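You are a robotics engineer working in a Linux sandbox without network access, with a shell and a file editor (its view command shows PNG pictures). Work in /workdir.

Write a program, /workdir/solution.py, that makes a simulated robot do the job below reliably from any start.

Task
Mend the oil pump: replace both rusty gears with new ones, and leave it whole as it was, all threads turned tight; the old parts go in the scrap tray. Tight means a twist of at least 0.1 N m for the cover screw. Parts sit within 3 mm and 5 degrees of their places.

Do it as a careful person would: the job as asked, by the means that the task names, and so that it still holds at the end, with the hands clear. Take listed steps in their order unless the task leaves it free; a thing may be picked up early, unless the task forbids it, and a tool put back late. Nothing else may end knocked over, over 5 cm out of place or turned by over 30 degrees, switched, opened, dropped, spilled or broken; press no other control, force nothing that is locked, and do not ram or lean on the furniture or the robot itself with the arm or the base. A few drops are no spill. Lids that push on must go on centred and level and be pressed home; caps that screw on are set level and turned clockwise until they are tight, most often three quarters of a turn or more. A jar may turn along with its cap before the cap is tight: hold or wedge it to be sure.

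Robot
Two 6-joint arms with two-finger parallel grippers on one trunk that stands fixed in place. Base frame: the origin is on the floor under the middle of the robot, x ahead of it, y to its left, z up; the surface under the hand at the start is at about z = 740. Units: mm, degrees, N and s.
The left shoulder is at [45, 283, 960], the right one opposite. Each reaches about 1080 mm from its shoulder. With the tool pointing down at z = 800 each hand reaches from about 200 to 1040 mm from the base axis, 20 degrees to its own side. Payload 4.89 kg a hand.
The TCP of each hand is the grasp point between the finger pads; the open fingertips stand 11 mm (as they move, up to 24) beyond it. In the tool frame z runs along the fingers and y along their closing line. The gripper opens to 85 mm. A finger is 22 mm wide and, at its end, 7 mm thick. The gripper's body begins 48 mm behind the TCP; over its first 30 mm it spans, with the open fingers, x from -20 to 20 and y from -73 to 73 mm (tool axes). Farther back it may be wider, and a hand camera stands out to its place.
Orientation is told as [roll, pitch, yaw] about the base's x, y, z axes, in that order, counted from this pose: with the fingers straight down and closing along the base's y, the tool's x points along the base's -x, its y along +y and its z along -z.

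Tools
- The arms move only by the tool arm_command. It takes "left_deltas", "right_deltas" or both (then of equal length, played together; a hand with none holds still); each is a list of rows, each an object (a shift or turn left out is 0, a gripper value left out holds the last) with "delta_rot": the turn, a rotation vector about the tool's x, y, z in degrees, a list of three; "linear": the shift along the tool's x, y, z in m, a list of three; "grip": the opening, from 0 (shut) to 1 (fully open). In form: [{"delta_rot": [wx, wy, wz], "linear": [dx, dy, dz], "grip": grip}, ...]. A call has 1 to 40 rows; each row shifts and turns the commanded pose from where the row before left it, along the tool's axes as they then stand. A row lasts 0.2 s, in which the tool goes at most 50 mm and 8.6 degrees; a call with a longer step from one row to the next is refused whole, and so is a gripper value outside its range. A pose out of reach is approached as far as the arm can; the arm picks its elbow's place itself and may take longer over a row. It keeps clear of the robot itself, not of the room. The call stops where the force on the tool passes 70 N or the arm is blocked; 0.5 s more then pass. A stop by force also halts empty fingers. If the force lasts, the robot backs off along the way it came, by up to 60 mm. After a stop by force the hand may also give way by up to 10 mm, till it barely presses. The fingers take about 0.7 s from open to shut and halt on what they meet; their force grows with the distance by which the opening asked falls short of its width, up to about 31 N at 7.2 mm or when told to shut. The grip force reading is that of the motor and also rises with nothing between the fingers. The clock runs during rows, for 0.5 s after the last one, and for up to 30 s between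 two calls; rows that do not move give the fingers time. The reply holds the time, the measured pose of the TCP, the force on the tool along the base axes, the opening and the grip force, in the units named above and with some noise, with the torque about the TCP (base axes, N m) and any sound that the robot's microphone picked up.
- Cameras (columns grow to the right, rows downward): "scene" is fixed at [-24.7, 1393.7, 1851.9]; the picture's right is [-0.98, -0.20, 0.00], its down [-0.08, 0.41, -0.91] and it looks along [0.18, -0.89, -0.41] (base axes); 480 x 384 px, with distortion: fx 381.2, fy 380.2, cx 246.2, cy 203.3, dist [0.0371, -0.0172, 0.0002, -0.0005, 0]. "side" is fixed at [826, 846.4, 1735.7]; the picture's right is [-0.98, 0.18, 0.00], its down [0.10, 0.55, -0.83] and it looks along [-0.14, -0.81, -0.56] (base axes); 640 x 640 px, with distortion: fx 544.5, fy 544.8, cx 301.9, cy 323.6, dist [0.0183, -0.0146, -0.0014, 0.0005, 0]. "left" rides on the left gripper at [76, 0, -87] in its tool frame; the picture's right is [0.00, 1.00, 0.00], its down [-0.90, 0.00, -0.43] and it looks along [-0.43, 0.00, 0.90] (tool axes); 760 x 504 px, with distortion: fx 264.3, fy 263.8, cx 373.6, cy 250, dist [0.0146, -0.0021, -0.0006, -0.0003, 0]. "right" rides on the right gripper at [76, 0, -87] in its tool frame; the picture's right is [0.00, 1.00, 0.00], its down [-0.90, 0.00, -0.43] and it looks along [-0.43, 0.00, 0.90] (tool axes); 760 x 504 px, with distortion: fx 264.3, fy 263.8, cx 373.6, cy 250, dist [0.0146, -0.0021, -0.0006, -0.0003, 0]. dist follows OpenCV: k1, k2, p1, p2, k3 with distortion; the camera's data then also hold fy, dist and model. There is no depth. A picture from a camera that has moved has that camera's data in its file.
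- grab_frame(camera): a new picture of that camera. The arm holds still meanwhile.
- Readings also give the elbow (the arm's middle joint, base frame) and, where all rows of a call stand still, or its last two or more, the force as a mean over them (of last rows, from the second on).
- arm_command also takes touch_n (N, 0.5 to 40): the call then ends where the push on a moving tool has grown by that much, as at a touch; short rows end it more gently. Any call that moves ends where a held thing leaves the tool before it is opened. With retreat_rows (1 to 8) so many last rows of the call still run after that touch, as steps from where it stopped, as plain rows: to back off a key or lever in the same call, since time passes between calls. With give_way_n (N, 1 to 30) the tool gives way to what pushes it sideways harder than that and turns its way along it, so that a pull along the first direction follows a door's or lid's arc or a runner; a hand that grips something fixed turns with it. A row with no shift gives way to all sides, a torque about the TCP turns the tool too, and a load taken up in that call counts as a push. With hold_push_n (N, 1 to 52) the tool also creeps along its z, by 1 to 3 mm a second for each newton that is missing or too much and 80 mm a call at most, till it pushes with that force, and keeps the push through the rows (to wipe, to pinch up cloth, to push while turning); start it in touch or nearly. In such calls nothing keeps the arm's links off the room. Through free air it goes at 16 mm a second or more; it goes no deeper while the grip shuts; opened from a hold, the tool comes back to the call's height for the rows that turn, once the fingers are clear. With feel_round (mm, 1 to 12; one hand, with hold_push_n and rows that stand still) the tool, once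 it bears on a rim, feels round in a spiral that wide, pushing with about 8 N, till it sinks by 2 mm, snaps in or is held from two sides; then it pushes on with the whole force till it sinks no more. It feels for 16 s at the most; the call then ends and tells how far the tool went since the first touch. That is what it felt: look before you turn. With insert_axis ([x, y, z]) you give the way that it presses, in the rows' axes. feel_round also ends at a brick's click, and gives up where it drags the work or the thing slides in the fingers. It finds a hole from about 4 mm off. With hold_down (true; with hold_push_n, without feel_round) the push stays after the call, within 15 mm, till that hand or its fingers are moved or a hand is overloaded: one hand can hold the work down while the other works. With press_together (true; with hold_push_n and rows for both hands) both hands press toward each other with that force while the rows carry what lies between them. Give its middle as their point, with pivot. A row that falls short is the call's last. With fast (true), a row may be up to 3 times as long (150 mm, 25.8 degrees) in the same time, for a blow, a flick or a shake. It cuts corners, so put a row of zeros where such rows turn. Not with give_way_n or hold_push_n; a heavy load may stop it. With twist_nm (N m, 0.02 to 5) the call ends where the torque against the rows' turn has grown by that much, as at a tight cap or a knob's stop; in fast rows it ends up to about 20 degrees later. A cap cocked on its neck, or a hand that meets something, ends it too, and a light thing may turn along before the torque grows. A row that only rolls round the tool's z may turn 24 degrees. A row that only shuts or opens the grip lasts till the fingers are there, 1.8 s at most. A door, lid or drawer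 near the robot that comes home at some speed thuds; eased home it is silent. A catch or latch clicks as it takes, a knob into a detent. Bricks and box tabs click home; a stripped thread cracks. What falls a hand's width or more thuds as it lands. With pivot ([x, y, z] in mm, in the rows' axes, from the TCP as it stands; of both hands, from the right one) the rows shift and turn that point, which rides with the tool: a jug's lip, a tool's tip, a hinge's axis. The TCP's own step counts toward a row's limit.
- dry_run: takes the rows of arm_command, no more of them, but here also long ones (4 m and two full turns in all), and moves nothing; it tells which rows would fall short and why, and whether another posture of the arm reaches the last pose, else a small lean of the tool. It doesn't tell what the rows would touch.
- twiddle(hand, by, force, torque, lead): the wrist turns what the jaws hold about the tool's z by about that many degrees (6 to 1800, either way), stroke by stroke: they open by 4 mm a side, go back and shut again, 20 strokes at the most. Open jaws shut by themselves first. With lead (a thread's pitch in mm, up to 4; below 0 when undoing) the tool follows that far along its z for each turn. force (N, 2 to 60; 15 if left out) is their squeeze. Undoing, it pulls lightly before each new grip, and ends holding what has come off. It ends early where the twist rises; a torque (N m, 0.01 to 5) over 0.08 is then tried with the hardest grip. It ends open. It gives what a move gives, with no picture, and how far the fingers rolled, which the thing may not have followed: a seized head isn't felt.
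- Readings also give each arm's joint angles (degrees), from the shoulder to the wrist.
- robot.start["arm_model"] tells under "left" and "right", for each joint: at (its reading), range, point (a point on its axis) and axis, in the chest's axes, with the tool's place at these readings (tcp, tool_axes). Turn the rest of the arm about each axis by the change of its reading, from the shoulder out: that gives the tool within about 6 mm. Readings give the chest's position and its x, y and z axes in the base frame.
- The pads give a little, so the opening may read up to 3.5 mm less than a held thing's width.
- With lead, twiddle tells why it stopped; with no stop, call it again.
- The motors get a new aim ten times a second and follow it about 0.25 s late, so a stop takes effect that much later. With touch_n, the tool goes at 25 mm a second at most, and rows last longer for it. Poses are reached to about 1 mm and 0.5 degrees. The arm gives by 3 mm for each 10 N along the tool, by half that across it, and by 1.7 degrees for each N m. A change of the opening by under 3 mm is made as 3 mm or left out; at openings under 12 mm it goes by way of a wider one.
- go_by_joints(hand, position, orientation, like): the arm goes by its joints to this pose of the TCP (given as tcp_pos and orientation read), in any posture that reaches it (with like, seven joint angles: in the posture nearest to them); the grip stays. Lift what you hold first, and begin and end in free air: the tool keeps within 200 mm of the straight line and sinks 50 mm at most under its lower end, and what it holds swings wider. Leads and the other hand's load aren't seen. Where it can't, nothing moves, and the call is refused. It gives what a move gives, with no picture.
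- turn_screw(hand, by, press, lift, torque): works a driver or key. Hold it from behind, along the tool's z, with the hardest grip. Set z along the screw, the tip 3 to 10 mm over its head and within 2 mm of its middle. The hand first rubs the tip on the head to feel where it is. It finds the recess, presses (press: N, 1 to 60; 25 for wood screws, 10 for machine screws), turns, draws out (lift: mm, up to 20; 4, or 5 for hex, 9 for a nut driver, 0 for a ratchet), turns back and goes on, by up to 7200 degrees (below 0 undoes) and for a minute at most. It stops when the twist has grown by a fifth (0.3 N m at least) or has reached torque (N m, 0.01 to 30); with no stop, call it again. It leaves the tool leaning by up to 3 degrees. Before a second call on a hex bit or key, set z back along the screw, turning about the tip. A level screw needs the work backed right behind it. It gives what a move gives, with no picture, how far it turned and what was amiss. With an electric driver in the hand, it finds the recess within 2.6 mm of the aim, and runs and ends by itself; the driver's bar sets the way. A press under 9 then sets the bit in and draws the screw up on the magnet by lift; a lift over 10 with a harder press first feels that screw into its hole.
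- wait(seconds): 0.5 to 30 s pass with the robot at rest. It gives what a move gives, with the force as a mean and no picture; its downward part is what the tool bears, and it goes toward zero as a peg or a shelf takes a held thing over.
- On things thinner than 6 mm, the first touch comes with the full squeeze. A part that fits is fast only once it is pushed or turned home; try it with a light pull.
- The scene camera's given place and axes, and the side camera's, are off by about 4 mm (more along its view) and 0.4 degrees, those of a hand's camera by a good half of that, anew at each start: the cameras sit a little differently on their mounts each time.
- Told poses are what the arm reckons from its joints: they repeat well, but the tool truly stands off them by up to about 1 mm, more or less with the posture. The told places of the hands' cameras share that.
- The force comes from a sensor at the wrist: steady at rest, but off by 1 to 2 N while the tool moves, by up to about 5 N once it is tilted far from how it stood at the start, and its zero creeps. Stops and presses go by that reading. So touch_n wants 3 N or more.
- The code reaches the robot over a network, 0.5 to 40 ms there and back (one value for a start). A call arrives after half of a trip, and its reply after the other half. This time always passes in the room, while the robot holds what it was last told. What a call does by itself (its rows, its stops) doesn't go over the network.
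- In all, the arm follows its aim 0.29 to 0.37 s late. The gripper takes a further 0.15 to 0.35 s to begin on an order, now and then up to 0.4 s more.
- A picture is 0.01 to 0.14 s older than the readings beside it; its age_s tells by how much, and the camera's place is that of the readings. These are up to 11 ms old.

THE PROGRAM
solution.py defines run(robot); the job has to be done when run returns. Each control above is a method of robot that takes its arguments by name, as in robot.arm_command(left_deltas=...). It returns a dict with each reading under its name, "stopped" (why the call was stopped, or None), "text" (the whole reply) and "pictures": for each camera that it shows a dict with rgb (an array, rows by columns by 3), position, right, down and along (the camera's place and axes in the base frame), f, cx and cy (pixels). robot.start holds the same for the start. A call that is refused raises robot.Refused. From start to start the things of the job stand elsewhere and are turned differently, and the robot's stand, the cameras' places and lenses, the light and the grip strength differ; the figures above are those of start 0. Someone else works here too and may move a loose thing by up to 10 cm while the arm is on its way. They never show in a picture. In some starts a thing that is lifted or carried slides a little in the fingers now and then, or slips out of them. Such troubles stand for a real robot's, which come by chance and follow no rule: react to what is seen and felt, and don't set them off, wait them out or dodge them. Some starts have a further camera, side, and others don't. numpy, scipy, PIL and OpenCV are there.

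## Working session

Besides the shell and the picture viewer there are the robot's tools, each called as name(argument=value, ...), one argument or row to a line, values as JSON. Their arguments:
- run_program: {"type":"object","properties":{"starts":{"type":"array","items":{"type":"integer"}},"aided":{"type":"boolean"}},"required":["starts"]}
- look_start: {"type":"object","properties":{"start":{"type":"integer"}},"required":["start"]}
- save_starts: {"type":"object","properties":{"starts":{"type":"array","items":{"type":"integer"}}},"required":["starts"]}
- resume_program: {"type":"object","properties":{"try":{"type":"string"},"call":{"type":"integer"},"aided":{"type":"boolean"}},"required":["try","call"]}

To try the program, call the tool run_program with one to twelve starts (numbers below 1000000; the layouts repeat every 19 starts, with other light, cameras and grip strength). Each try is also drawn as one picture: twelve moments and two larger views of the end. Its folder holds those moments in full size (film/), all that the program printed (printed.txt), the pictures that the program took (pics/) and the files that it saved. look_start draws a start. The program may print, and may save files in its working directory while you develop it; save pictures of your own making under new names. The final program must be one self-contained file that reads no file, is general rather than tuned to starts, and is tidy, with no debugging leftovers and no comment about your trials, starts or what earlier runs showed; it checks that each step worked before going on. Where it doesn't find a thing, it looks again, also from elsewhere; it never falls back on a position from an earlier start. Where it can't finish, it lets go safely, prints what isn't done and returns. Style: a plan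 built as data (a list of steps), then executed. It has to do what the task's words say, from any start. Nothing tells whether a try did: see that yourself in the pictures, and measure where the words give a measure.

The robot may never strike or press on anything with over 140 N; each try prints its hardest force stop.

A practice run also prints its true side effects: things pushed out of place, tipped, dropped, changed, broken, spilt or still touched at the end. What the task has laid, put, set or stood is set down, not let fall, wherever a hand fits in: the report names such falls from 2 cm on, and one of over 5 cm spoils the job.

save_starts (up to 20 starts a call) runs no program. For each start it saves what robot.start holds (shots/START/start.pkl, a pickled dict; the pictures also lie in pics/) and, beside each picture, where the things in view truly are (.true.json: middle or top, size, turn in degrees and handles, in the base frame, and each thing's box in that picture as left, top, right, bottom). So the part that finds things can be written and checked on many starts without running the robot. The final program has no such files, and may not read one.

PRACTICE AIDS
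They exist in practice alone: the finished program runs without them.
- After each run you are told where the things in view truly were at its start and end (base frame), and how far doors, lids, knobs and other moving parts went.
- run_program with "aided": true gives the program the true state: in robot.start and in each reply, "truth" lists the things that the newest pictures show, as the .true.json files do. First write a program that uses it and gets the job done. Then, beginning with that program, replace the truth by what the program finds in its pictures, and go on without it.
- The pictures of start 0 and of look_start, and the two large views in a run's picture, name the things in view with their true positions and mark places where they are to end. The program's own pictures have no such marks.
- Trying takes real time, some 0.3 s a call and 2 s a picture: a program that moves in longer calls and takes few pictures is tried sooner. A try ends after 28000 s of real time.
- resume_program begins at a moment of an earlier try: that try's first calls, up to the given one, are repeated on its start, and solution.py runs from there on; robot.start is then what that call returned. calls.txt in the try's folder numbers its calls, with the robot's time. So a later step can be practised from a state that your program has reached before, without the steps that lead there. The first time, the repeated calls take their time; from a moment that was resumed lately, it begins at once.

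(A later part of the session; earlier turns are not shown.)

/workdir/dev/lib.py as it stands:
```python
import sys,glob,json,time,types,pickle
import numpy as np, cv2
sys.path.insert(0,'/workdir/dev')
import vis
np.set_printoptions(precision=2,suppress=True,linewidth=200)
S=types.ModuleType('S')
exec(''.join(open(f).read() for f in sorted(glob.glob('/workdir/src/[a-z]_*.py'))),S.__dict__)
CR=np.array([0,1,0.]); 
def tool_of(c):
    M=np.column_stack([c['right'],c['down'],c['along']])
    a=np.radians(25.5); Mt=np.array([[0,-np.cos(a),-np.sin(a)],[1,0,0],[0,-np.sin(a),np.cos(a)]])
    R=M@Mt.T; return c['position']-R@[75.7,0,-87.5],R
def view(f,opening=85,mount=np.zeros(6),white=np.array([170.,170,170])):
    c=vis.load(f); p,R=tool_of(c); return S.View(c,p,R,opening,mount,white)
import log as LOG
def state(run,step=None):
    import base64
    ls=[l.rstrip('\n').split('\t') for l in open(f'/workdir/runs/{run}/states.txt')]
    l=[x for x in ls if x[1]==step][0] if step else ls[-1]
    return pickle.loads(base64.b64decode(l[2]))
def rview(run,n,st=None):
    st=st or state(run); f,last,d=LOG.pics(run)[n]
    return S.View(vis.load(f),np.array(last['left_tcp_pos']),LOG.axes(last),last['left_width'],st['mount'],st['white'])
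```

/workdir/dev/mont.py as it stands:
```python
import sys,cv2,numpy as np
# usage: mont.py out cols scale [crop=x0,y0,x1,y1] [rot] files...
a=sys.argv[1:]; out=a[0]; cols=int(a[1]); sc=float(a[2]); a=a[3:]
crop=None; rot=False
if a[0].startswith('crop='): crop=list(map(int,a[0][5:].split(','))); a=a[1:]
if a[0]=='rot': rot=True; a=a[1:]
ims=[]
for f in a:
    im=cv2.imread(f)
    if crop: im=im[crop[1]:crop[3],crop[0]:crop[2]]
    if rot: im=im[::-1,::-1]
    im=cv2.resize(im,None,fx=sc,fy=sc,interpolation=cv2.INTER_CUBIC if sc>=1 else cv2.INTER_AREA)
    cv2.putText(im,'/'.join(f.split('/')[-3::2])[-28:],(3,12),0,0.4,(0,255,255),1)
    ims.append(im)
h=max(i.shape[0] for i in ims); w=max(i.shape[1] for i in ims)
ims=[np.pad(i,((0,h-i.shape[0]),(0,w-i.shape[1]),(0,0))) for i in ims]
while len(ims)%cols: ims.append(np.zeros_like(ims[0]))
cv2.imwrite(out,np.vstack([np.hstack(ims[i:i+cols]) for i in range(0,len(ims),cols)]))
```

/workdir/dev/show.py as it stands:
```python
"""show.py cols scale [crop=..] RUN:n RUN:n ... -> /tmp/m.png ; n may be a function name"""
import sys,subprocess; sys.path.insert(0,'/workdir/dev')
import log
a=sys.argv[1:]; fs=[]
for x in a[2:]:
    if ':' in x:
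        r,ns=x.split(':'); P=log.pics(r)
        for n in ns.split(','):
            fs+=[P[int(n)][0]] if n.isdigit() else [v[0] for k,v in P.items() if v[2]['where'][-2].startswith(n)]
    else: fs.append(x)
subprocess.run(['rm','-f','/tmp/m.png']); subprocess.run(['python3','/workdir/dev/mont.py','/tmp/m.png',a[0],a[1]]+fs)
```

run_program(
  starts=[144,145,146,147,148,149,150,151,152,153,154,155],
  aided=true,
)

```text
start 144: the program ran to its end; ended at 748 s after 311 calls; force stops 0; side effects: pump cover on the floor; pump screw on the floor; picture: runs/029_start144/film.png
truly, at the start (base frame, mm): new gear middle [719.0, 67.0, 768.0], turned -166.0 degrees; new gear middle [1043.0, 87.0, 768.0], turned -140.0 degrees; pump cover middle [761.0, -73.0, 810.0], turned -135.0 degrees; cover screw middle [773.0, -29.0, 800.0], turned -135.0 degrees; cover screw middle [805.0, -61.0, 800.0], turned -135.0 degrees; cover screw middle [733.0, -102.0, 800.0], turned -135.0 degrees; scrap tray top [574.0, -191.0, 744.0], turned -161.0 degrees; scrap tray middle [574.0, -191.0, 755.0], turned -161.0 degrees; leaflet middle [911.0, -205.0, 873.0], turned -132.0 degrees
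truly, at the end (base frame, mm): new gear middle [775.0, -60.0, 784.0], turned -135.0 degrees; new gear middle [753.0, -81.0, 784.0], turned -117.0 degrees; pump cover middle [876.0, 233.0, 12.0], turned 113.0 degrees; cover screw middle [680.0, 0.0, 744.0], turned -71.0 degrees; rusty gear middle [568.0, -154.0, 761.0], turned 108.0 degrees; rusty gear middle [595.0, -218.0, 761.0], turned -71.0 degrees; scrap tray top [574.0, -191.0, 744.0], turned -161.0 degrees; stubby screwdriver middle [866.0, 175.0, 756.0], turned -116.0 degrees; screw block middle [860.0, 73.0, 747.0], turned -140.0 degrees; precombustion cup middle [975.0, 298.0, 749.0], turned -75.0 degrees; gear block middle [911.0, 20.0, 755.0], turned -135.0 degrees; scrap tray middle [574.0, -191.0, 755.0], turned -161.0 degrees; precombustion cup middle [1030.0, 337.0, 749.0], turned -155.0 degrees; leaflet middle [911.0, -205.0, 873.0], turned -132.0 degrees
DROP the cover take the cover off 1
take the cover off: dropped
   at call 147 t 451
put the cover on: the left hand did not get hold of the cover
   at call 257 t 642
put the cover on: the left hand did not get hold of the cover
   at call 266 t 657
put the cover on: the left hand did not get hold of the cover
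   at call 275 t 673
put the cover on: the left hand did not get hold of the cover
   at call 286 t 693
put the cover on: the left hand did not get hold of the cover
   at call 295 t 713
Not done: put the cover on
calls 311 real 1392 s

start 145: the program ran to its end; ended at 697 s after 273 calls; force stops 0; side effects: none; picture: runs/029_start145/film.png
truly, at the start (base frame, mm): new gear middle [729.0, 101.0, 768.0], turned 25.0 degrees; new gear middle [623.0, 17.0, 768.0], turned 117.0 degrees; pump cover middle [725.0, -38.0, 810.0], turned -135.0 degrees; cover screw middle [738.0, 6.0, 800.0], turned -135.0 degrees; cover screw middle [770.0, -26.0, 800.0], turned -135.0 degrees; cover screw middle [697.0, -66.0, 800.0], turned -135.0 degrees; scrap tray top [561.0, -93.0, 744.0], turned -164.0 degrees; leaflet middle [826.0, -224.0, 873.0], turned -133.0 degrees; stubby screwdriver middle [792.0, 208.0, 756.0], turned -96.0 degrees; scrap tray middle [561.0, -93.0, 755.0], turned -164.0 degrees; screw block middle [821.0, 104.0, 747.0], turned -140.0 degrees; precombustion cup middle [940.0, 333.0, 749.0], turned -75.0 degrees; gear block middle [920.0, 91.0, 755.0], turned -139.0 degrees; precombustion cup middle [995.0, 372.0, 749.0], turned -155.0 degrees
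truly, at the end (base frame, mm): new gear middle [739.0, -25.0, 784.0], turned 45.0 degrees; new gear middle [717.0, -46.0, 784.0], turned 171.0 degrees; pump cover middle [758.0, 61.0, 765.0], turned -171.0 degrees; cover screw middle [793.0, 89.0, 764.0], turned 68.0 degrees; cover screw middle [801.0, 44.0, 757.0], turned 63.0 degrees; cover screw middle [718.0, 55.0, 752.0], turned 68.0 degrees; rusty gear middle [553.0, -57.0, 761.0], turned 111.0 degrees; rusty gear middle [571.0, -122.0, 761.0], turned -72.0 degrees; scrap tray top [561.0, -93.0, 744.0], turned -164.0 degrees; stubby screwdriver middle [796.0, 208.0, 756.0], turned -98.0 degrees; screw block middle [820.0, 104.0, 747.0], turned -140.0 degrees; leaflet middle [826.0, -224.0, 873.0], turned -133.0 degrees; precombustion cup middle [940.0, 333.0, 749.0], turned -75.0 degrees; gear block middle [920.0, 91.0, 755.0], turned -139.0 degrees; scrap tray middle [561.0, -93.0, 755.0], turned -164.0 degrees; precombustion cup middle [1030.0, 425.0, 749.0], turned -100.0 degrees
DROP the cover take the cover off 3
take the cover off: dropped
   at call 139 t 437
put the cover on: the left hand did not get hold of the cover
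   at call 222 t 581
put the cover on: the left hand did not get hold of the cover
   at call 231 t 601
put the cover on: the left hand did not get hold of the cover
   at call 240 t 621
put the cover on: the left hand did not get hold of the cover
   at call 249 t 641
put the cover on: the left hand did not get hold of the cover
   at call 258 t 662
Not done: put the cover on
calls 273 real 1417 s

start 146: the program ran to its end; ended at 1032 s after 482 calls; force stops 0; side effects: pump driver is still touched; picture: runs/029_start146/film.png
truly, at the start (base frame, mm): new gear middle [1012.0, 200.0, 768.0], turned 13.0 degrees; new gear middle [741.0, 24.0, 768.0], turned 135.0 degrees; pump cover middle [796.0, -38.0, 810.0], turned -135.0 degrees; cover screw middle [841.0, -26.0, 800.0], turned -135.0 degrees; cover screw middle [768.0, -66.0, 800.0], turned -135.0 degrees; scrap tray top [642.0, -77.0, 744.0], turned -150.0 degrees; scrap tray middle [642.0, -77.0, 755.0], turned -150.0 degrees; leaflet middle [880.0, -254.0, 873.0], turned -137.0 degrees; stubby screwdriver middle [843.0, 197.0, 756.0], turned -106.0 degrees
truly, at the end (base frame, mm): new gear middle [810.0, -25.0, 784.0], turned -171.0 degrees; new gear middle [788.0, -46.0, 784.0], turned -117.0 degrees; pump cover middle [796.0, -38.0, 810.0], turned -134.0 degrees; cover screw middle [808.0, 6.0, 806.0], turned 123.0 degrees; cover screw middle [841.0, -26.0, 806.0], turned 111.0 degrees; cover screw middle [768.0, -66.0, 806.0], turned -48.0 degrees; rusty gear middle [633.0, -53.0, 761.0], turned -61.0 degrees; rusty gear middle [664.0, -100.0, 761.0], turned -60.0 degrees; scrap tray top [642.0, -77.0, 744.0], turned -150.0 degrees; stubby screwdriver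 middle [706.0, -326.0, 986.0], turned 153.0 degrees; scrap tray middle [642.0, -77.0, 755.0], turned -150.0 degrees; screw block middle [903.0, 96.0, 747.0], turned -138.0 degrees; leaflet middle [880.0, -254.0, 873.0], turned -137.0 degrees; gear block middle [1024.0, 30.0, 755.0], turned -122.0 degrees
fit new gear 1: the left hand did not get hold of a new gear
   at call 197 t 542
fit new gear 1: a new gear slipped out of the left hand
   at call 213 t 568
DROP a new gear fit new gear 1 0
fit new gear 1: dropped
   at call 231 t 598
fit new gear 2: a new gear was not found
   at call 391 t 872
The pump is mended.
calls 482 real 2086 s

start 147: the program ran to its end; ended at 780 s after 320 calls; force stops 0; side effects: pump driver is still touched; picture: runs/029_start147/film.png
truly, at the start (base frame, mm): new gear middle [886.0, 16.0, 768.0], turned 109.0 degrees; new gear middle [1024.0, 296.0, 768.0], turned 132.0 degrees; pump cover middle [796.0, 33.0, 810.0], turned -135.0 degrees; cover screw middle [808.0, 77.0, 800.0], turned -135.0 degrees; cover screw middle [841.0, 45.0, 800.0], turned -135.0 degrees; cover screw middle [768.0, 4.0, 800.0], turned -135.0 degrees; scrap tray top [651.0, -36.0, 744.0], turned -148.0 degrees; scrap tray middle [651.0, -36.0, 755.0], turned -148.0 degrees; stubby screwdriver middle [753.0, 152.0, 756.0], turned -162.0 degrees; leaflet middle [948.0, -123.0, 873.0], turned -136.0 degrees; screw block middle [899.0, 215.0, 747.0], turned -146.0 degrees
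truly, at the end (base frame, mm): new gear middle [810.0, 46.0, 784.0], turned 153.0 degrees; new gear middle [788.0, 25.0, 784.0], turned 99.0 degrees; pump cover middle [797.0, 33.0, 810.0], turned -134.0 degrees; cover screw middle [808.0, 77.0, 806.0], turned 123.0 degrees; cover screw middle [841.0, 45.0, 806.0], turned 37.0 degrees; cover screw middle [768.0, 4.0, 806.0], turned 121.0 degrees; rusty gear middle [637.0, -1.0, 761.0], turned 126.0 degrees; rusty gear middle [676.0, -57.0, 761.0], turned -59.0 degrees; scrap tray top [651.0, -36.0, 744.0], turned -148.0 degrees; stubby screwdriver middle [705.0, -254.0, 983.0], turned 153.0 degrees; leaflet middle [948.0, -123.0, 873.0], turned -136.0 degrees; scrap tray middle [651.0, -36.0, 755.0], turned -148.0 degrees; gear block middle [961.0, 111.0, 755.0], turned -146.0 degrees; screw block middle [899.0, 215.0, 747.0], turned -146.0 degrees
DROP a new gear fit new gear 2 1
fit new gear 2: dropped
   at call 213 t 581
The pump is mended.
calls 320 real 1527 s

start 148: the program ran to its end; ended at 622 s after 242 calls; force stops 0; side effects: pump driver is still touched; picture: runs/029_start148/film.png
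truly, at the start (base frame, mm): new gear middle [789.0, 145.0, 768.0], turned -141.0 degrees; new gear middle [743.0, 79.0, 768.0], turned 14.0 degrees; pump cover middle [796.0, 33.0, 810.0], turned -135.0 degrees; cover screw middle [808.0, 77.0, 800.0], turned -135.0 degrees; cover screw middle [841.0, 45.0, 800.0], turned -135.0 degrees; cover screw middle [768.0, 4.0, 800.0], turned -135.0 degrees; scrap tray top [640.0, -98.0, 744.0], turned -128.0 degrees; scrap tray middle [640.0, -98.0, 755.0], turned -128.0 degrees; stubby screwdriver middle [840.0, 277.0, 756.0], turned -118.0 degrees; leaflet middle [940.0, -96.0, 873.0], turned -133.0 degrees; pin drawer middle [511.0, -624.0, 779.0], slid to 0.0 (shut 0.0, open 326.0); screw block middle [912.0, 205.0, 747.0], turned -131.0 degrees; rod heater timer middle [871.0, -693.0, 1050.0], turned to 0.0 degrees (shut 0.0, open 90.0)
truly, at the end (base frame, mm): new gear middle [810.0, 46.0, 784.0], turned -134.0 degrees; new gear middle [788.0, 25.0, 784.0], turned 28.0 degrees; pump cover middle [796.0, 33.0, 810.0], turned -135.0 degrees; cover screw middle [808.0, 77.0, 806.0], turned 125.0 degrees; cover screw middle [841.0, 45.0, 806.0], turned 39.0 degrees; cover screw middle [768.0, 4.0, 806.0], turned 125.0 degrees; rusty gear middle [624.0, -77.0, 761.0], turned -45.0 degrees; rusty gear middle [670.0, -116.0, 761.0], turned -46.0 degrees; scrap tray top [640.0, -98.0, 744.0], turned -128.0 degrees; stubby screwdriver middle [707.0, -254.0, 984.0], turned 153.0 degrees; leaflet middle [940.0, -96.0, 873.0], turned -133.0 degrees; gear block middle [954.0, 124.0, 755.0], turned -135.0 degrees; scrap tray middle [640.0, -98.0, 755.0], turned -128.0 degrees; screw block middle [912.0, 205.0, 747.0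], turned -131.0 degrees
truly, parts that move: pin drawer slides from 0 (shut) to 326 (open) mm: 0 at the start, 0 to 0 on the way, 0 at the end; rod heater timer turns from 0 (shut) to 90 (open) degrees: 0 at the start, 0 to 0 on the way, 0 at the end
DROP a rusty gear scrap rusty gear 1 0
scrap rusty gear 1: dropped
   at call 164 t 483
The pump is mended.
calls 242 real 1298 s

start 149: the program ran to its end; ended at 764 s after 319 calls; force stops 0; side effects: none; picture: runs/029_start149/film.png
truly, at the start (base frame, mm): new gear middle [912.0, 52.0, 768.0], turned 24.0 degrees; new gear middle [772.0, 151.0, 768.0], turned -136.0 degrees; pump cover middle [796.0, 33.0, 810.0], turned -135.0 degrees; cover screw middle [808.0, 77.0, 800.0], turned -135.0 degrees; cover screw middle [841.0, 45.0, 800.0], turned -135.0 degrees; cover screw middle [768.0, 4.0, 800.0], turned -135.0 degrees; scrap tray top [695.0, -86.0, 744.0], turned -133.0 degrees; scrap tray middle [695.0, -86.0, 755.0], turned -133.0 degrees; leaflet middle [939.0, -128.0, 873.0], turned -136.0 degrees; stubby screwdriver middle [873.0, 276.0, 756.0], turned -153.0 degrees; screw block middle [933.0, 223.0, 747.0], turned -131.0 degrees
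truly, at the end (base frame, mm): new gear middle [788.0, 24.0, 784.0], turned 63.0 degrees; new gear middle [810.0, 46.0, 784.0], turned -99.0 degrees; pump cover middle [796.0, 32.0, 810.0], turned -134.0 degrees; cover screw middle [729.0, 165.0, 744.0], turned 151.0 degrees; cover screw middle [746.0, 88.0, 744.0], turned -155.0 degrees; cover screw middle [674.0, 32.0, 744.0], turned 34.0 degrees; rusty gear middle [678.0, -67.0, 761.0], turned -44.0 degrees; rusty gear middle [725.0, -103.0, 761.0], turned -29.0 degrees; scrap tray top [695.0, -86.0, 744.0], turned -133.0 degrees; stubby screwdriver middle [873.0, 272.0, 756.0], turned -154.0 degrees; screw block middle [933.0, 223.0, 747.0], turned -131.0 degrees; precombustion cup middle [1011.0, 404.0, 749.0], turned -75.0 degrees; gear block middle [985.0, 133.0, 755.0], turned -129.0 degrees; scrap tray middle [695.0, -86.0, 755.0], turned -133.0 degrees; leaflet middle [939.0, -128.0, 873.0], turned -136.0 degrees; precombustion cup middle [1065.0, 443.0, 749.0], turned -155.0 degrees
DROP the cover put the cover on 1
put the cover on: dropped
   at call 244 t 630
put the cover on: the cover slipped out of the left hand
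   at call 254 t 646
put the cover on: the cover is not in its seat
   at call 272 t 680
put the cover on: the left hand did not get hold of the cover
   at call 288 t 704
put the cover on: the left hand did not get hold of the cover
   at call 304 t 730
Not done: put the cover on
calls 319 real 1495 s

start 150: the program ran to its end; ended at 752 s after 308 calls; force stops 0; side effects: pump driver is still touched; picture: runs/029_start150/film.png
truly, at the start (base frame, mm): new gear middle [756.0, 63.0, 768.0], turned 125.0 degrees; new gear middle [829.0, 136.0, 768.0], turned -124.0 degrees; pump cover middle [867.0, 33.0, 810.0], turned -135.0 degrees; cover screw middle [879.0, 77.0, 800.0], turned -135.0 degrees; cover screw middle [911.0, 45.0, 800.0], turned -135.0 degrees; cover screw middle [839.0, 4.0, 800.0], turned -135.0 degrees; scrap tray top [684.0, -20.0, 744.0], turned -142.0 degrees; scrap tray middle [684.0, -20.0, 755.0], turned -142.0 degrees; stubby screwdriver middle [915.0, 278.0, 756.0], turned -130.0 degrees; screw block middle [945.0, 196.0, 747.0], turned -133.0 degrees
truly, at the end (base frame, mm): new gear middle [880.0, 46.0, 784.0], turned 152.0 degrees; pump cover middle [867.0, 32.0, 810.0], turned -135.0 degrees; cover screw middle [879.0, 77.0, 806.0], turned 133.0 degrees; cover screw middle [911.0, 45.0, 806.0], turned 132.0 degrees; cover screw middle [839.0, 4.0, 806.0], turned 127.0 degrees; rusty gear middle [666.0, 8.0, 762.0], turned -129.0 degrees; rusty gear middle [714.0, -59.0, 761.0], turned -61.0 degrees; scrap tray top [684.0, -20.0, 744.0], turned -142.0 degrees; stubby screwdriver middle [777.0, -255.0, 983.0], turned 153.0 degrees; leaflet middle [1055.0, -76.0, 873.0], turned -133.0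 degrees; screw block middle [945.0, 196.0, 747.0], turned -133.0 degrees; scrap tray middle [684.0, -20.0, 755.0], turned -142.0 degrees; gear block middle [1041.0, 136.0, 755.0], turned -141.0 degrees
DROP a new gear fit new gear 1 3
fit new gear 1: dropped
   at call 192 t 532
The pump is mended.
calls 308 real 1479 s

start 151: the program ran to its end; ended at 635 s after 252 calls; force stops 0; side effects: pump driver is still touched; picture: runs/029_start151/film.png
truly, at the start (base frame, mm): new gear middle [811.0, 87.0, 768.0], turned -47.0 degrees; new gear middle [737.0, 61.0, 768.0], turned 136.0 degrees; pump cover middle [796.0, -38.0, 810.0], turned -135.0 degrees; cover screw middle [841.0, -26.0, 800.0], turned -135.0 degrees; cover screw middle [768.0, -66.0, 800.0], turned -135.0 degrees; scrap tray top [628.0, -64.0, 744.0], turned -143.0 degrees; scrap tray middle [628.0, -64.0, 755.0], turned -143.0 degrees; stubby screwdriver middle [878.0, 210.0, 756.0], turned -158.0 degrees; screw block middle [905.0, 129.0, 747.0], turned -138.0 degrees
truly, at the end (base frame, mm): new gear middle [788.0, -46.0, 784.0], turned 172.0 degrees; pump cover middle [796.0, -39.0, 810.0], turned -134.0 degrees; cover screw middle [808.0, 6.0, 806.0], turned 118.0 degrees; cover screw middle [841.0, -26.0, 806.0], turned 129.0 degrees; cover screw middle [768.0, -66.0, 806.0], turned 119.0 degrees; rusty gear middle [611.0, -32.0, 761.0], turned 129.0 degrees; rusty gear middle [657.0, -97.0, 761.0], turned -144.0 degrees; scrap tray top [628.0, -64.0, 744.0], turned -143.0 degrees; stubby screwdriver middle [705.0, -325.0, 984.0], turned 153.0 degrees; scrap tray middle [628.0, -64.0, 755.0], turned -143.0 degrees; leaflet middle [894.0,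 -248.0, 873.0], turned -134.0 degrees; gear block middle [961.0, 61.0, 755.0], turned -125.0 degrees; screw block middle [905.0, 129.0, 747.0], turned -138.0 degrees
DROP a rusty gear scrap rusty gear 2 2
scrap rusty gear 2: dropped
   at call 174 t 503
scrap rusty gear 2: something is in the hand's way
   at call 178 t 508
The pump is mended.
calls 252 real 1298 s

start 152: the program ran to its end; ended at 710 s after 281 calls; force stops 0; side effects: pump driver is still touched; picture: runs/029_start152/film.png
truly, at the start (base frame, mm): new gear middle [673.0, 69.0, 768.0], turned 162.0 degrees; new gear middle [1073.0, 182.0, 768.0], turned 25.0 degrees; pump cover middle [796.0, 33.0, 810.0], turned -135.0 degrees; cover screw middle [808.0, 77.0, 800.0], turned -135.0 degrees; cover screw middle [841.0, 45.0, 800.0], turned -135.0 degrees; cover screw middle [768.0, 4.0, 800.0], turned -135.0 degrees; scrap tray top [618.0, -89.0, 744.0], turned -163.0 degrees; screw block middle [739.0, 163.0, 747.0], turned -142.0 degrees; scrap tray middle [618.0, -89.0, 755.0], turned -163.0 degrees; stubby screwdriver middle [869.0, 265.0, 756.0], turned -140.0 degrees; leaflet middle [943.0, -101.0, 873.0], turned -137.0 degrees; gear block middle [950.0, 130.0, 755.0], turned -144.0 degrees
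truly, at the end (base frame, mm): new gear middle [810.0, 46.0, 784.0], turned -171.0 degrees; new gear middle [788.0, 24.0, 784.0], turned 28.0 degrees; pump cover middle [797.0, 32.0, 810.0], turned -135.0 degrees; cover screw middle [808.0, 77.0, 806.0], turned 128.0 degrees; cover screw middle [841.0, 45.0, 806.0], turned 129.0 degrees; cover screw middle [768.0, 4.0, 806.0], turned 28.0 degrees; rusty gear middle [611.0, -51.0, 761.0], turned 119.0 degrees; rusty gear middle [635.0, -118.0, 761.0], turned -75.0 degrees; scrap tray top [618.0, -89.0, 744.0], turned -163.0 degrees; stubby screwdriver middle [705.0, -263.0, 985.0], turned 167.0 degrees; leaflet middle [943.0, -101.0, 873.0], turned -137.0 degrees; screw block middle [739.0, 163.0, 747.0], turned -142.0 degrees; gear block middle [950.0, 130.0, 755.0], turned -144.0 degrees; scrap tray middle [618.0, -89.0, 755.0], turned -163.0 degrees
DROP the screwdriver undo screw 1 1
undo screw 1: dropped
   at call 40 t 68
The pump is mended.
calls 281 real 1437 s

start 153: the program ran to its end; ended at 694 s after 270 calls; force stops 0; side effects: pump driver is still touched; picture: runs/029_start153/film.png
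truly, at the start (base frame, mm): new gear middle [708.0, 43.0, 768.0], turned -159.0 degrees; new gear middle [978.0, 204.0, 768.0], turned 134.0 degrees; pump cover middle [761.0, -3.0, 810.0], turned -135.0 degrees; cover screw middle [773.0, 42.0, 800.0], turned -135.0 degrees; cover screw middle [805.0, 9.0, 800.0], turned -135.0 degrees; cover screw middle [733.0, -31.0, 800.0], turned -135.0 degrees; scrap tray top [631.0, -123.0, 744.0], turned -139.0 degrees; leaflet middle [868.0, -171.0, 873.0], turned -136.0 degrees; scrap tray middle [631.0, -123.0, 755.0], turned -139.0 degrees; stubby screwdriver middle [837.0, 207.0, 756.0], turned -137.0 degrees; screw block middle [870.0, 156.0, 747.0], turned -135.0 degrees
truly, at the end (base frame, mm): new gear middle [775.0, 11.0, 784.0], turned -135.0 degrees; new gear middle [753.0, -11.0, 784.0], turned 136.0 degrees; pump cover middle [761.0, -2.0, 810.0], turned -134.0 degrees; cover screw middle [773.0, 42.0, 806.0], turned -166.0 degrees; cover screw middle [805.0, 9.0, 806.0], turned 119.0 degrees; cover screw middle [733.0, -31.0, 806.0], turned 88.0 degrees; rusty gear middle [609.0, -96.0, 761.0], turned 133.0 degrees; rusty gear middle [657.0, -143.0, 761.0], turned -49.0 degrees; scrap tray top [631.0, -123.0, 744.0], turned -139.0 degrees; stubby screwdriver middle [671.0, -292.0, 983.0], turned 153.0 degrees; leaflet middle [868.0, -171.0, 873.0], turned -136.0 degrees; scrap tray middle [631.0, -123.0, 755.0], turned -139.0 degrees; gear block middle [923.0, 107.0, 755.0], turned -139.0 degrees; screw block middle [870.0, 156.0, 747.0], turned -135.0 degrees
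DROP the cover take the cover off 0
take the cover off: dropped
   at call 144 t 450
The pump is mended.
calls 270 real 1387 s

start 154: the program ran to its end; ended at 848 s after 343 calls; force stops 0; side effects: pump driver is still touched; picture: runs/029_start154/film.png
truly, at the start (base frame, mm): new gear middle [1023.0, 128.0, 768.0], turned 175.0 degrees; new gear middle [653.0, -22.0, 768.0], turned -53.0 degrees; pump cover middle [761.0, -73.0, 810.0], turned -135.0 degrees; cover screw middle [773.0, -29.0, 800.0], turned -135.0 degrees; cover screw middle [805.0, -61.0, 800.0], turned -135.0 degrees; cover screw middle [733.0, -102.0, 800.0], turned -135.0 degrees; scrap tray top [629.0, -159.0, 744.0], turned -152.0 degrees; scrap tray middle [629.0, -159.0, 755.0], turned -152.0 degrees; leaflet middle [890.0, -225.0, 873.0], turned -134.0 degrees; stubby screwdriver middle [746.0, 65.0, 756.0], turned -114.0 degrees; screw block middle [875.0, 124.0, 747.0], turned -145.0 degrees; precombustion cup middle [975.0, 298.0, 749.0], turned -75.0 degrees; precombustion cup middle [1030.0, 337.0, 749.0], turned -155.0 degrees
truly, at the end (base frame, mm): new gear middle [753.0, -82.0, 784.0], turned 134.0 degrees; new gear middle [775.0, -60.0, 784.0], turned -27.0 degrees; pump cover middle [761.0, -74.0, 810.0], turned -135.0 degrees; cover screw middle [773.0, -29.0, 806.0], turned 120.0 degrees; cover screw middle [805.0, -61.0, 806.0], turned 126.0 degrees; cover screw middle [733.0, -102.0, 806.0], turned 115.0 degrees; rusty gear middle [620.0, -133.0, 761.0], turned -65.0 degrees; rusty gear middle [653.0, -182.0, 761.0], turned -64.0 degrees; scrap tray top [629.0, -159.0, 744.0], turned -152.0 degrees; stubby screwdriver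 middle [674.0, -364.0, 984.0], turned 153.0 degrees; leaflet middle [890.0, -225.0, 873.0], turned -134.0 degrees; scrap tray middle [629.0, -159.0, 755.0], turned -152.0 degrees; gear block middle [931.0, 45.0, 755.0], turned -138.0 degrees; screw block middle [875.0, 124.0, 747.0], turned -145.0 degrees
DROP a new gear fit new gear 2 0
fit new gear 2: dropped
   at call 214 t 618
a new gear: something is in the hand's way
The pump is mended.
calls 343 real 1660 s

start 155: the program ran to its end; ended at 619 s after 236 calls; force stops 0; side effects: pump driver is still touched; picture: runs/029_start155/film.png
truly, at the start (base frame, mm): new gear middle [699.0, 86.0, 768.0], turned 46.0 degrees; new gear middle [890.0, 210.0, 768.0], turned 177.0 degrees; pump cover middle [725.0, -38.0, 810.0], turned -135.0 degrees; cover screw middle [738.0, 6.0, 800.0], turned -135.0 degrees; cover screw middle [770.0, -26.0, 800.0], turned -135.0 degrees; cover screw middle [697.0, -66.0, 800.0], turned -135.0 degrees; scrap tray top [538.0, -112.0, 744.0], turned -155.0 degrees; stubby screwdriver middle [730.0, 178.0, 756.0], turned -136.0 degrees; scrap tray middle [538.0, -112.0, 755.0], turned -155.0 degrees; screw block middle [844.0, 155.0, 747.0], turned -132.0 degrees; precombustion cup middle [940.0, 333.0, 749.0], turned -75.0 degrees; precombustion cup middle [995.0, 372.0, 749.0], turned -155.0 degrees; gear block middle [883.0, 80.0, 755.0], turned -134.0 degrees; leaflet middle [848.0, -195.0, 873.0], turned -135.0 degrees; precombustion cup middle [1030.0, 425.0, 749.0], turned -100.0 degrees
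truly, at the end (base frame, mm): new gear middle [739.0, -25.0, 784.0], turned 81.0 degrees; new gear middle [718.0, -46.0, 784.0], turned -153.0 degrees; pump cover middle [726.0, -38.0, 810.0], turned -135.0 degrees; cover screw middle [738.0, 6.0, 806.0], turned 125.0 degrees; cover screw middle [770.0, -26.0, 806.0], turned 122.0 degrees; cover screw middle [697.0, -66.0, 806.0], turned 10.0 degrees; rusty gear middle [500.0, -87.0, 761.0], turned -8.0 degrees; rusty gear middle [551.0, -142.0, 761.0], turned -67.0 degrees; scrap tray top [530.0, -115.0, 744.0], turned -153.0 degrees; stubby screwdriver middle [635.0, -326.0, 983.0], turned 153.0 degrees; leaflet middle [848.0, -195.0, 873.0], turned -135.0 degrees; gear block middle [883.0, 80.0, 755.0], turned -134.0 degrees; scrap tray middle [530.0, -115.0, 755.0], turned -153.0 degrees; screw block middle [844.0, 155.0, 747.0], turned -132.0 degrees
DROP a rusty gear scrap rusty gear 1 3
scrap rusty gear 1: dropped
   at call 165 t 493
The pump is mended.
calls 236 real 1329 s
```

```bash
cd /workdir && python3 dev/log.py 029_start146 190 216 | cut -c1-210; python3 dev/t_topple.py 029_start146 029_start144 029_start145 029_start149 029_start155| cut -c1-200; grep -e find_cover -e find_pump runs/029_start14[459]/notes.txt | cut -c9-110 | head -50
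```

```text
190    pic fit_gear>look_at>look
      # measure_gear 0.00 None
191 533 travel>_s [869.3  43.4 913.8] [  0  -1 -45] F [-0.1 -0.9  0.5] w 36.1 5.7 
192    pic ek>seek>sightings>look_at>look
      # measure_gear 0.76860946 (([740.77, 24.13, 782. ]), np.float32(-8.668209))
193 536 travel>_s [735.3  24.8 859.7] [   0   30 -178] F [ 0.5 -2.8 -0.3] w 39.9 5.7 
194    pic ick_up_new_gear>seek>seek>look
      # measure_gear 0.68907934 (([741.77, 24.38, 782. ]), np.float32(-8.967534))
195 539 pick>approach>_s [735.5  24.1 809.2] [   0   30 -178] F [ 0.  -2.2 -0.9] w 39.9 5.7 
196 541 pick_up_new_gear>pick>take>_s [735.5  24.1 809.2] [   0   30 -178] F [ 0.4 -2.3 -0.8] w 0.0 5.7 
197 542 pick>take>open>_s [735.8  23.1 809.2] [   0   30 -178] F [ 0.3 -2.  -0.9] w 39.9 5.7 
      # TROUBLE fit new gear 1 the left hand did not get hold of a new gear
198 545 raise_left_hand>_s [736.2  22.3 912.1] [   0   30 -178] F [ 0.1 -2.3 -0.8] w 39.9 5.7 
199 548 travel>_s [834.6 -50.7 893.8] [  1  -2 -45] F [ 0.5 -0.9  0.5] w 39.9 5.7 
200    pic fit_gear>look_at>look
      # measure_gear 0.00 None
201 550 travel>_s [869.7  43.4 914.1] [  0   0 -45] F [ 0.  -1.2  0.6] w 39.9 5.7 
202    pic ek>seek>sightings>look_at>look
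      # measure_gear 0.7394649 (([715.27, 59.63, 782. ]), np.float32(0.09503152))
203 553 travel>_s [709.3  59.1 859.4] [   0   30 -176] F [ 0.5 -2.4 -0.6] w 39.9 5.7 
204    pic ick_up_new_gear>seek>seek>look
      # measure_gear 0.36390245 (([742.77, 60.13, 782. ]), np.float32(-1.5852898))
205 556 travel>_s [ 699.9 -126.5  912.6] [  0   0 -45] F [ 0.  -0.2 -0.1] w 39.9 5.7 
206    pic ek>seek>sightings>look_at>look
      # measure_gear 0.33122233 (([731.18, 41.8 , 782. ]), np.float32(-0.9918067))
207 560 travel>_s [985.8 207.9 914.4] [  7 -11 -46] F [-0.2 -1.7 -0.2] w 39.9 5.7 
208    pic ek>seek>sightings>look_at>look
      # measure_gear 0.70415914 (([1012.72, 199.55, 782. ]), np.float32(12.359901))
209 562 travel>_s [1008.1  198.   859.5] [   0   30 -161] F [-0.7 -2.1 -0.5] w 39.9 5.7 
210    pic ick_up_new_gear>seek>seek>look
      # measure_gear 0.68156904 (([1012.72, 199.8 , 782. ]), np.float32(12.480897))
211 565 pick>approach>_s [1007.7  197.9  809.5] [   0   30 -161] F [-0.5 -2.3 -0.3] w 39.9 5.7 new[-16.7  -0.5  38.3]y13t0 
212 567 pick_up_new_gear>pick>take>_s [1007.8  197.9  809.5] [   0   30 -161] F [-0.2 -2.4 -0.3] w 12.2 5.7 new[-16.9  -0.7  38.2]y12t0 
213 568 lift>_s [1007.9  197.7  854.1] [   0   30 -161] F [-0.7 -1.9 -0.6] w 0.0 5.7 stopped in row 5 (left hand): the held thing left the tool; the commanded pose is now the 
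      # TROUBLE fit new gear 1 a new gear slipped out of the left hand
214 570 raise_left_hand>_s [1008.   197.7  912.6] [   0   30 -161] F [-0.4 -2.2 -1.3] w 0.0 5.7 
215 574 travel>_s [833.4 -51.4 894.3] [  1  -2 -45] F [ 1.3 -0.4  0.1] w 0.0 5.7 
216    pic fit_gear>look_at>look
      # measure_gear 0.00 None
144 146 take the cover off ['travel', '_s'] pump cover [760. -74. 840.] -> [886. 330.  88.] tilt 87 tcp [701. -29. 892.]
144 147 take the cover off ['travel', '_s'] pump cover [886. 330.  88.] -> [876. 233.  12.] tilt 0 tcp [701. -29. 892.]
144 257 put the cover on ['open', '_s'] screw block [864.  69. 747.] -> [860.  71. 747.] tilt 0 tcp [840.  50. 774.]
145 138 take the cover off ['travel', '_s'] pump cover [725. -38. 840.] -> [758.  61. 765.] tilt 5 tcp [756.  95. 892.]
146 195 fit new gear 1 ['approach', '_s'] new gear [741.  24. 768.] -> [703.  55. 762.] tilt 130 tcp [736.  24. 809.]
146 230 fit new gear 1 ['travel', '_s'] new gear [1012.  200.  818.] -> [984. 211. 757.] tilt 90 tcp [983. 170. 892.]
146 300 fit new gear 1 ['travel', '_s'] new gear [810. -26. 834.] -> [703.  55. 762.] tilt 130 tcp [807. -30. 877.]
146 301 fit new gear 1 ['approach', '_s'] new gear [810. -24. 815.] -> [703.  55. 762.] tilt 130 tcp [807. -29. 857.]
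146 302 fit new gear 1 ['feel_for_hole', '_s'] new gear [810. -25. 810.] -> [703.  55. 762.] tilt 130 tcp [807. -29. 853.]
146 303 fit new gear 1 ['lower', '_s'] new gear [810. -25. 799.] -> [703.  55. 762.] tilt 130 tcp [807. -29. 841.]
149 243 put the cover on ['travel', '_s'] pump cover [697. 104. 782.] -> [694. 101. 752.] tilt 0 tcp [697. 105. 892.]
149 254 put the cover on ['lift', '_s'] pump cover [694. 101. 764.] -> [688. 103. 752.] tilt 0 tcp [695. 103. 803.]
155 164 scrap rusty gear 1 ['travel', '_s'] scrap tray [ 538. -112.  755.] -> [ 530. -115.  755.] tilt 0 tcp [636. -52. 892.]
_start144/notes.txt:2 find_pump 0.48524395 (array([762.2, -72.2, 807. ]), np.float64(-134.0))
_start144/notes.txt:132 find_pump 0.52076846 (array([761.06, -72.54, 810.  ]), np.float64(-135.0))
_start144/notes.txt:150 find_pump 0.17925046 (array([ 731.06, -102.74,  810.  ]), np.float64(-149.0))
_start144/notes.txt:152 find_cover 0.21007174 (array([722.06,  64.86, 748.  ]), np.float64(90.0))
_start144/notes.txt:154 find_cover 0.5583532 (array([840.52,  51.27, 748.  ]), np.float64(-132.0))
_start144/notes.txt:156 find_cover 0.5933461 (array([838.52,  48.67, 748.  ]), np.float64(-138.0))
_start144/notes.txt:251 find_pump 0.2850073 (array([750.86, -71.34, 810.  ]), np.float64(178.0))
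_start144/notes.txt:253 find_cover 0.596128 (array([838.52,  48.67, 748.  ]), np.float64(-138.0))
_start144/notes.txt:260 find_pump 0.2861158 (array([749.06, -71.74, 810.  ]), np.float64(176.0))
_start144/notes.txt:262 find_cover 0.6132979 (array([834.52,  51.47, 748.  ]), np.float64(-140.0))
_start144/notes.txt:269 find_pump 0.29193857 (array([749.46, -70.94, 810.  ]), np.float64(178.0))
_start144/notes.txt:271 find_cover 0.615299 (array([835.12,  52.07, 748.  ]), np.float64(-140.0))
_start144/notes.txt:278 find_pump 0.2929655 (array([749.66, -71.74, 810.  ]), np.float64(176.0))
_start144/notes.txt:280 find_cover 0.61191654 (array([881.92,  91.87, 748.  ]), np.float64(41.0))
_start144/notes.txt:282 find_cover 0.6194626 (array([885.32,  93.67, 748.  ]), np.float64(40.0))
_start144/notes.txt:289 find_pump 0.2923659 (array([749.06, -72.14, 810.  ]), np.float64(-181.0))
_start144/notes.txt:291 find_cover 0.62028307 (array([885.32,  93.47, 748.  ]), np.float64(40.0))
_start145/notes.txt:2 find_pump 0.5010127 (array([722.6, -40. , 807. ]), np.float64(-135.0))
_start145/notes.txt:124 find_pump 0.5173821 (array([724.58, -37.34, 810.  ]), np.float64(-136.0))
_start145/notes.txt:142 find_pump 0.23606968 (array([705.98,  -6.54, 810.  ]), np.float64(-155.0))
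_start145/notes.txt:144 find_cover 0.50608355 (array([842.58, 119.46, 748.  ]), np.float64(-127.0))
_start145/notes.txt:146 find_cover 0.57593685 (array([844.58, 122.26, 748.  ]), np.float64(40.0))
_start145/notes.txt:148 find_cover 0.60916525 (array([846.18, 126.06, 748.  ]), np.float64(41.0))
_start145/notes.txt:216 find_pump 0.32139426 (array([711.78, -43.54, 810.  ]), np.float64(-159.0))
_start145/notes.txt:218 find_cover 0.61235636 (array([846.38, 125.26, 748.  ]), np.float64(40.0))
_start145/notes.txt:225 find_pump 0.3085932 (array([705.58, -43.34, 810.  ]), np.float64(-138.0))
_start145/notes.txt:227 find_cover 0.60953236 (array([846.58, 125.26, 748.  ]), np.float64(40.0))
_start145/notes.txt:234 find_pump 0.3028549 (array([713.58, -48.34, 810.  ]), np.float64(-151.0))
_start145/notes.txt:236 find_cover 0.60728806 (array([845.98, 125.06, 748.  ]), np.float64(40.0))
_start145/notes.txt:243 find_pump 0.3112675 (array([711.18, -44.74, 810.  ]), np.float64(-158.0))
_start145/notes.txt:245 find_cover 0.6111908 (array([845.38, 125.46, 748.  ]), np.float64(40.0))
_start145/notes.txt:252 find_pump 0.31695646 (array([711.78, -45.34, 810.  ]), np.float64(-157.0))
_start145/notes.txt:254 find_cover 0.6073893 (array([845.38, 126.26, 748.  ]), np.float64(41.0))
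_start149/notes.txt:2 find_pump 0.5315902 (array([796. ,  33.2, 807. ]), np.float64(-136.0))
_start149/notes.txt:129 find_pump 0.53417957 (array([795.36,  32.3 , 810.  ]), np.float64(-135.0))
_start149/notes.txt:149 find_cover 0.91363657 (array([695.96, 103.5 , 748.  ]), np.float64(-135.0))
_start149/notes.txt:235 find_pump 0.3553408 (array([789.96,  31.7 , 810.  ]), np.float64(21.0))
_start149/notes.txt:237 find_cover 0.9169393 (array([695.96, 103.5 , 748.  ]), np.float64(-135.0))
_start149/notes.txt:247 find_pump 0.34308746 (array([794.56,  30.9 , 810.  ]), np.float64(52.0))
_start149/notes.txt:249 find_cover 0.7840389 (array([693.96, 100.9 , 748.  ]), np.float64(-137.0))
_start149/notes.txt:257 find_pump 0.35237578 (array([790.56,  31.7 , 810.  ]), np.float64(21.0))
_start149/notes.txt:259 find_cover 0.8349495 (array([687.36, 102.3 , 748.  ]), np.float64(-136.0))
_start149/notes.txt:272 find_pump 0.42203164 (array([785.96,  36.3 , 810.  ]), np.float64(83.0))
_start149/notes.txt:275 find_pump 0.4204535 (array([785.96,  37.5 , 810.  ]), np.float64(83.0))
_start149/notes.txt:291 find_pump 0.41572595 (array([785.96,  36.3 , 810.  ]), np.float64(83.0))
```

```bash
cd /workdir && grep -e lying -e TROUBLE runs/029_start146/notes.txt | cut -c1-100 | sed 's/array//; s/np.float64//' | awk '$1>300' | head -50; python3 dev/log.py 029_start151 172 190 | cut -c1-200
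```

```text
335 find_lying_gear 0.5048942 (([871.67,  57.38, 757.5 ]), (-47.0))
337 find_lying_gear 0.50608414 (([873.47,  58.58, 757.5 ]), (-45.0))
339 find_lying_gear 0.626549 (([700.68,  54.95, 757.5 ]), (-140.0))
341 find_lying_gear 0.6767249 (([698.68,  52.95, 757.5 ]), (-166.0))
351 find_lying_gear 0.72130233 (([698.08,  51.75, 757.5 ]), (-162.0))
362 find_lying_gear 0.7945105 (([863.18, 187.14, 757.5 ]), (136.0))
391 TROUBLE fit new gear 2 a new gear was not found
416 find_lying_gear 0.8864931 (([870.87, 179.98, 757.5 ]), (-44.0))
418 find_lying_gear 0.90072894 (([870.87, 177.98, 757.5 ]), (-44.0))
430 find_lying_gear 0.9043983 (([870.87, 178.58, 757.5 ]), (-43.0))
441 find_lying_gear 0.92977446 (([715.78,  28.94, 757.5 ]), (136.0))
172 499 pick_up_old_gear>_s [788.1 -46.4 847.5] [ 0  0 45] F [-0.4  0.9 -2.1] w 12.0 5.5 old[-0.1  0.3 38.5]y-117t0 
173 501 hover>travel>_s [721.  -63.9 892.4] [ 1 15 41] F [-0.2  0.5  0.1] w 31.9 5.5 
174 503 hover>travel>_s [721.  -63.9 892.3] [ 1 15 41] F [-0.3  0.5  0. ] w 0.0 5.5 
      # TROUBLE scrap rusty gear 2 dropped
175 504 raise_left_hand>_s [721.  -63.9 912.1] [ 1 15 41] F [ 0.   0.  -0.7] w 0.0 5.5 
176 505 travel>_s [787.8 -46.9 878.4] [ 0  0 45] F [-0.6  0.7  0.1] w 25.9 5.5 
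177    pic rap_gear>pick_up_old_gear>look
      # measure_gear 0.56741226 (([786.66, -46.22, 798. ]), np.float32(-1.2831467))
178 508 pick>approach>_s [788.3 -47.3 835.3] [ 0  0 45] F [-0.5  1.  -0.1] w 25.9 5.5 old[-4.2  0.3 37.3]y-150t64 stopped in row 10 (left hand): the force on the tool changed by as much as was asked; 
      # TROUBLE scrap rusty gear 2 something is in the hand's way
179 510 raise_left_hand>_s [788.  -46.8 913.6] [ 0  0 45] F [-0.6  1.  -0.1] w 25.9 5.5 
180 512 travel>_s [788.  -46.6 877.3] [ 0  0 45] F [ 0.   1.3 -0.1] w 25.9 5.5 
181    pic rap_gear>pick_up_old_gear>look
      # measure_gear 0.00 None
182 514 travel>_s [655.1 -92.4 913.4] [  0   0 -45] F [-0.2  0.6 -0.5] w 25.9 5.5 
183    pic _scrap>find_the_tray>seek>look
      # find_tray 0.9691753 (([627.54, -63.87, 770. ]), (37.0))
      # count_scrap 1
      # measure_gear 0.00 None
      # measure_gear 0.00 None
184 517 travel>_s [819.2 -63.2 913.6] [  0  -2 -45] F [-0.4  0.5 -0.5] w 25.9 5.5 
185    pic gear>find_stray_gear>seek>look
      # find_rust 0.9154229 (([795.03, -53.25, 757.5 ]), (38.5867749151607))
      # find_rust 0.75564307 (([787.39, -43.03, 815.5 ]), (38.65173357841608))
186 518 travel>_s [811.1 -68.4 914.4] [  0  -2 -45] F [-0.4  0.9 -0.8] w 25.9 5.5 
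187    pic gear>find_stray_gear>seek>look
      # find_rust 0.9032136 (([796.29, -52.16, 757.5 ]), (37.183139413750695))
      # find_rust 0.74903107 (([786.44, -43.47, 815.5 ]), (37.33128444321921))
188 520 travel>_s [786.5 -43.6 888.5] [ 0  0 38] F [-0.3  0.8 -0.8] w 55.9 5.5 
189 524 pick>approach>_s [786.8 -43.6 823.6] [ 0  0 37] F [-0.9  1.4  0.2] w 55.9 5.5 old[-3.2 -2.9 25.6]y-150t64 
190 526 fish_up>pick>take>_s [788.  -45.7 825.4] [-1  0 37] F [ 4.8 -4.3  1.4] w 34.4 5.5 old[-3.4 -0.1 27.4]y-150t64 
```

```bash
cd /workdir && python3 dev/log.py 029_start146 352 373 | cut -c1-190; python3 dev/show.py 3 0.7 029_start146:351,362,416
```

```text
352 796 travel>_s [698.3  51.8 830.9] [ 0  0 18] F [ 0.3 -0.7  1. ] w 55.9 5.7 
353 800 pick>approach>_s [699.   51.8 766.3] [ 0  0 18] F [-1.  -0.4  1.2] w 55.9 5.7 new[-4.8  1.8  4.3]y108t130 
354 802 fish_up>pick>take>_s [699.1  52.2 766.3] [ 0  0 18] F [-0.2  0.2  0.4] w 35.3 5.7 new[-4.3  0.5  4.3]y110t130 
355 804 lift>_s [697.6  51.6 825.5] [ 0  0 18] F [-0.6 -0.3 -2. ] w 35.3 5.7 new[-4.6 -0.   4.5]y110t130 
356 807 travel>_s [861.9 188.6 825.4] [  0   0 -45] F [-0.8 -0.9 -0.6] w 35.3 5.7 new[-4.7 -0.4  4.4]y47t130 
357 810 set_down>approach>_s [861.3 189.1 791.3] [  0   0 -45] F [-0.4 -0.6 -0.7] w 35.3 5.7 new[-4.1 -0.3  4.3]y47t130 
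358 814 set_down>lower>_s [861.1 189.3 766.2] [  0   0 -45] F [ 0.7 -0.5  1. ] w 35.3 5.7 new[-4.4 -0.3  4.2]y47t130 stopped in row 22 (left hand): the force on the tool changed by as much a
359 816 stand_gear_up>set_down>open>_s [861.1 189.3 766.2] [  0   0 -45] F [ 0.4 -0.6  0.6] w 59.7 5.7 new[-4.4 -0.3  4.2]y47t130 
360 817 set_down>_s [860.9 189.1 851.9] [  0   0 -45] F [ 0.  -0.7 -0.1] w 59.7 5.7 
361 819 travel>_s [888.6 162.1 912.5] [  0   0 -45] F [-0.1 -0.7  0.4] w 59.7 5.7 
362    pic r>stand_gear_up>seek>seek>look
      # find_lying_gear 0.7945105 (([863.18, 187.14, 757.5 ]), (136.0))
363 824 travel>_s [853.5 196.7 826.1] [  0  50 136] F [ 1.9 -2.9 -3.4] w 54.3 5.7 
364 827 pick>approach>_s [853.5 197.3 765.2] [  1  50 137] F [ 2.3 -2.8 -3.7] w 54.3 5.7 new[ 7.4  0.8 13.9]y47t130 
365 829 stand_gear_up>pick>take>_s [853.5 197.3 765.2] [  1  50 137] F [ 2.2 -3.1 -3.6] w 35.3 5.7 new[ 7.9  0.1 14.4]y47t130 
366 831 lift>_s [853.  196.  825.1] [  0  50 136] F [ 2.6 -3.2 -5.5] w 35.3 5.7 new[ 7.6  0.2 13.9]y47t130 
367 835 travel>_s [854.8 195.  846.2] [  0 -40 -44] F [ 2.7 -2.5 -4.2] w 35.3 5.7 new[ 8.6 -0.6 13.9]y-135t41 
368 837 set_down>approach>_s [854.8 194.5 809.9] [  0 -40 -45] F [ 2.2 -2.3 -4.1] w 35.3 5.7 new[ 8.8 -0.3 13.4]y-135t40 
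369 843 set_down>lower>_s [855.3 194.5 780.7] [  0 -40 -45] F [ 2.9 -2.4 -2.5] w 35.3 5.7 new[ 9.   0.1 14.2]y-135t40 stopped in row 26 (left hand): the force on the tool changed by as much 
370 844 stand_gear_up>set_down>open>_s [855.3 194.6 780.6] [  0 -40 -45] F [ 2.5 -2.3 -2.6] w 59.7 5.7 new[ 1.1 -0.7 30. ]y-135t90 
371 846 set_down>_s [854.7 194.3 870.6] [  0 -40 -44] F [ 1.2 -2.8 -3.4] w 59.7 5.7 
372 848 travel>_s [868.8  44.4 913.1] [  0   0 -45] F [-0.1 -0.7  0.4] w 59.7 5.7 
373    pic ek>seek>sightings>look_at>look
```

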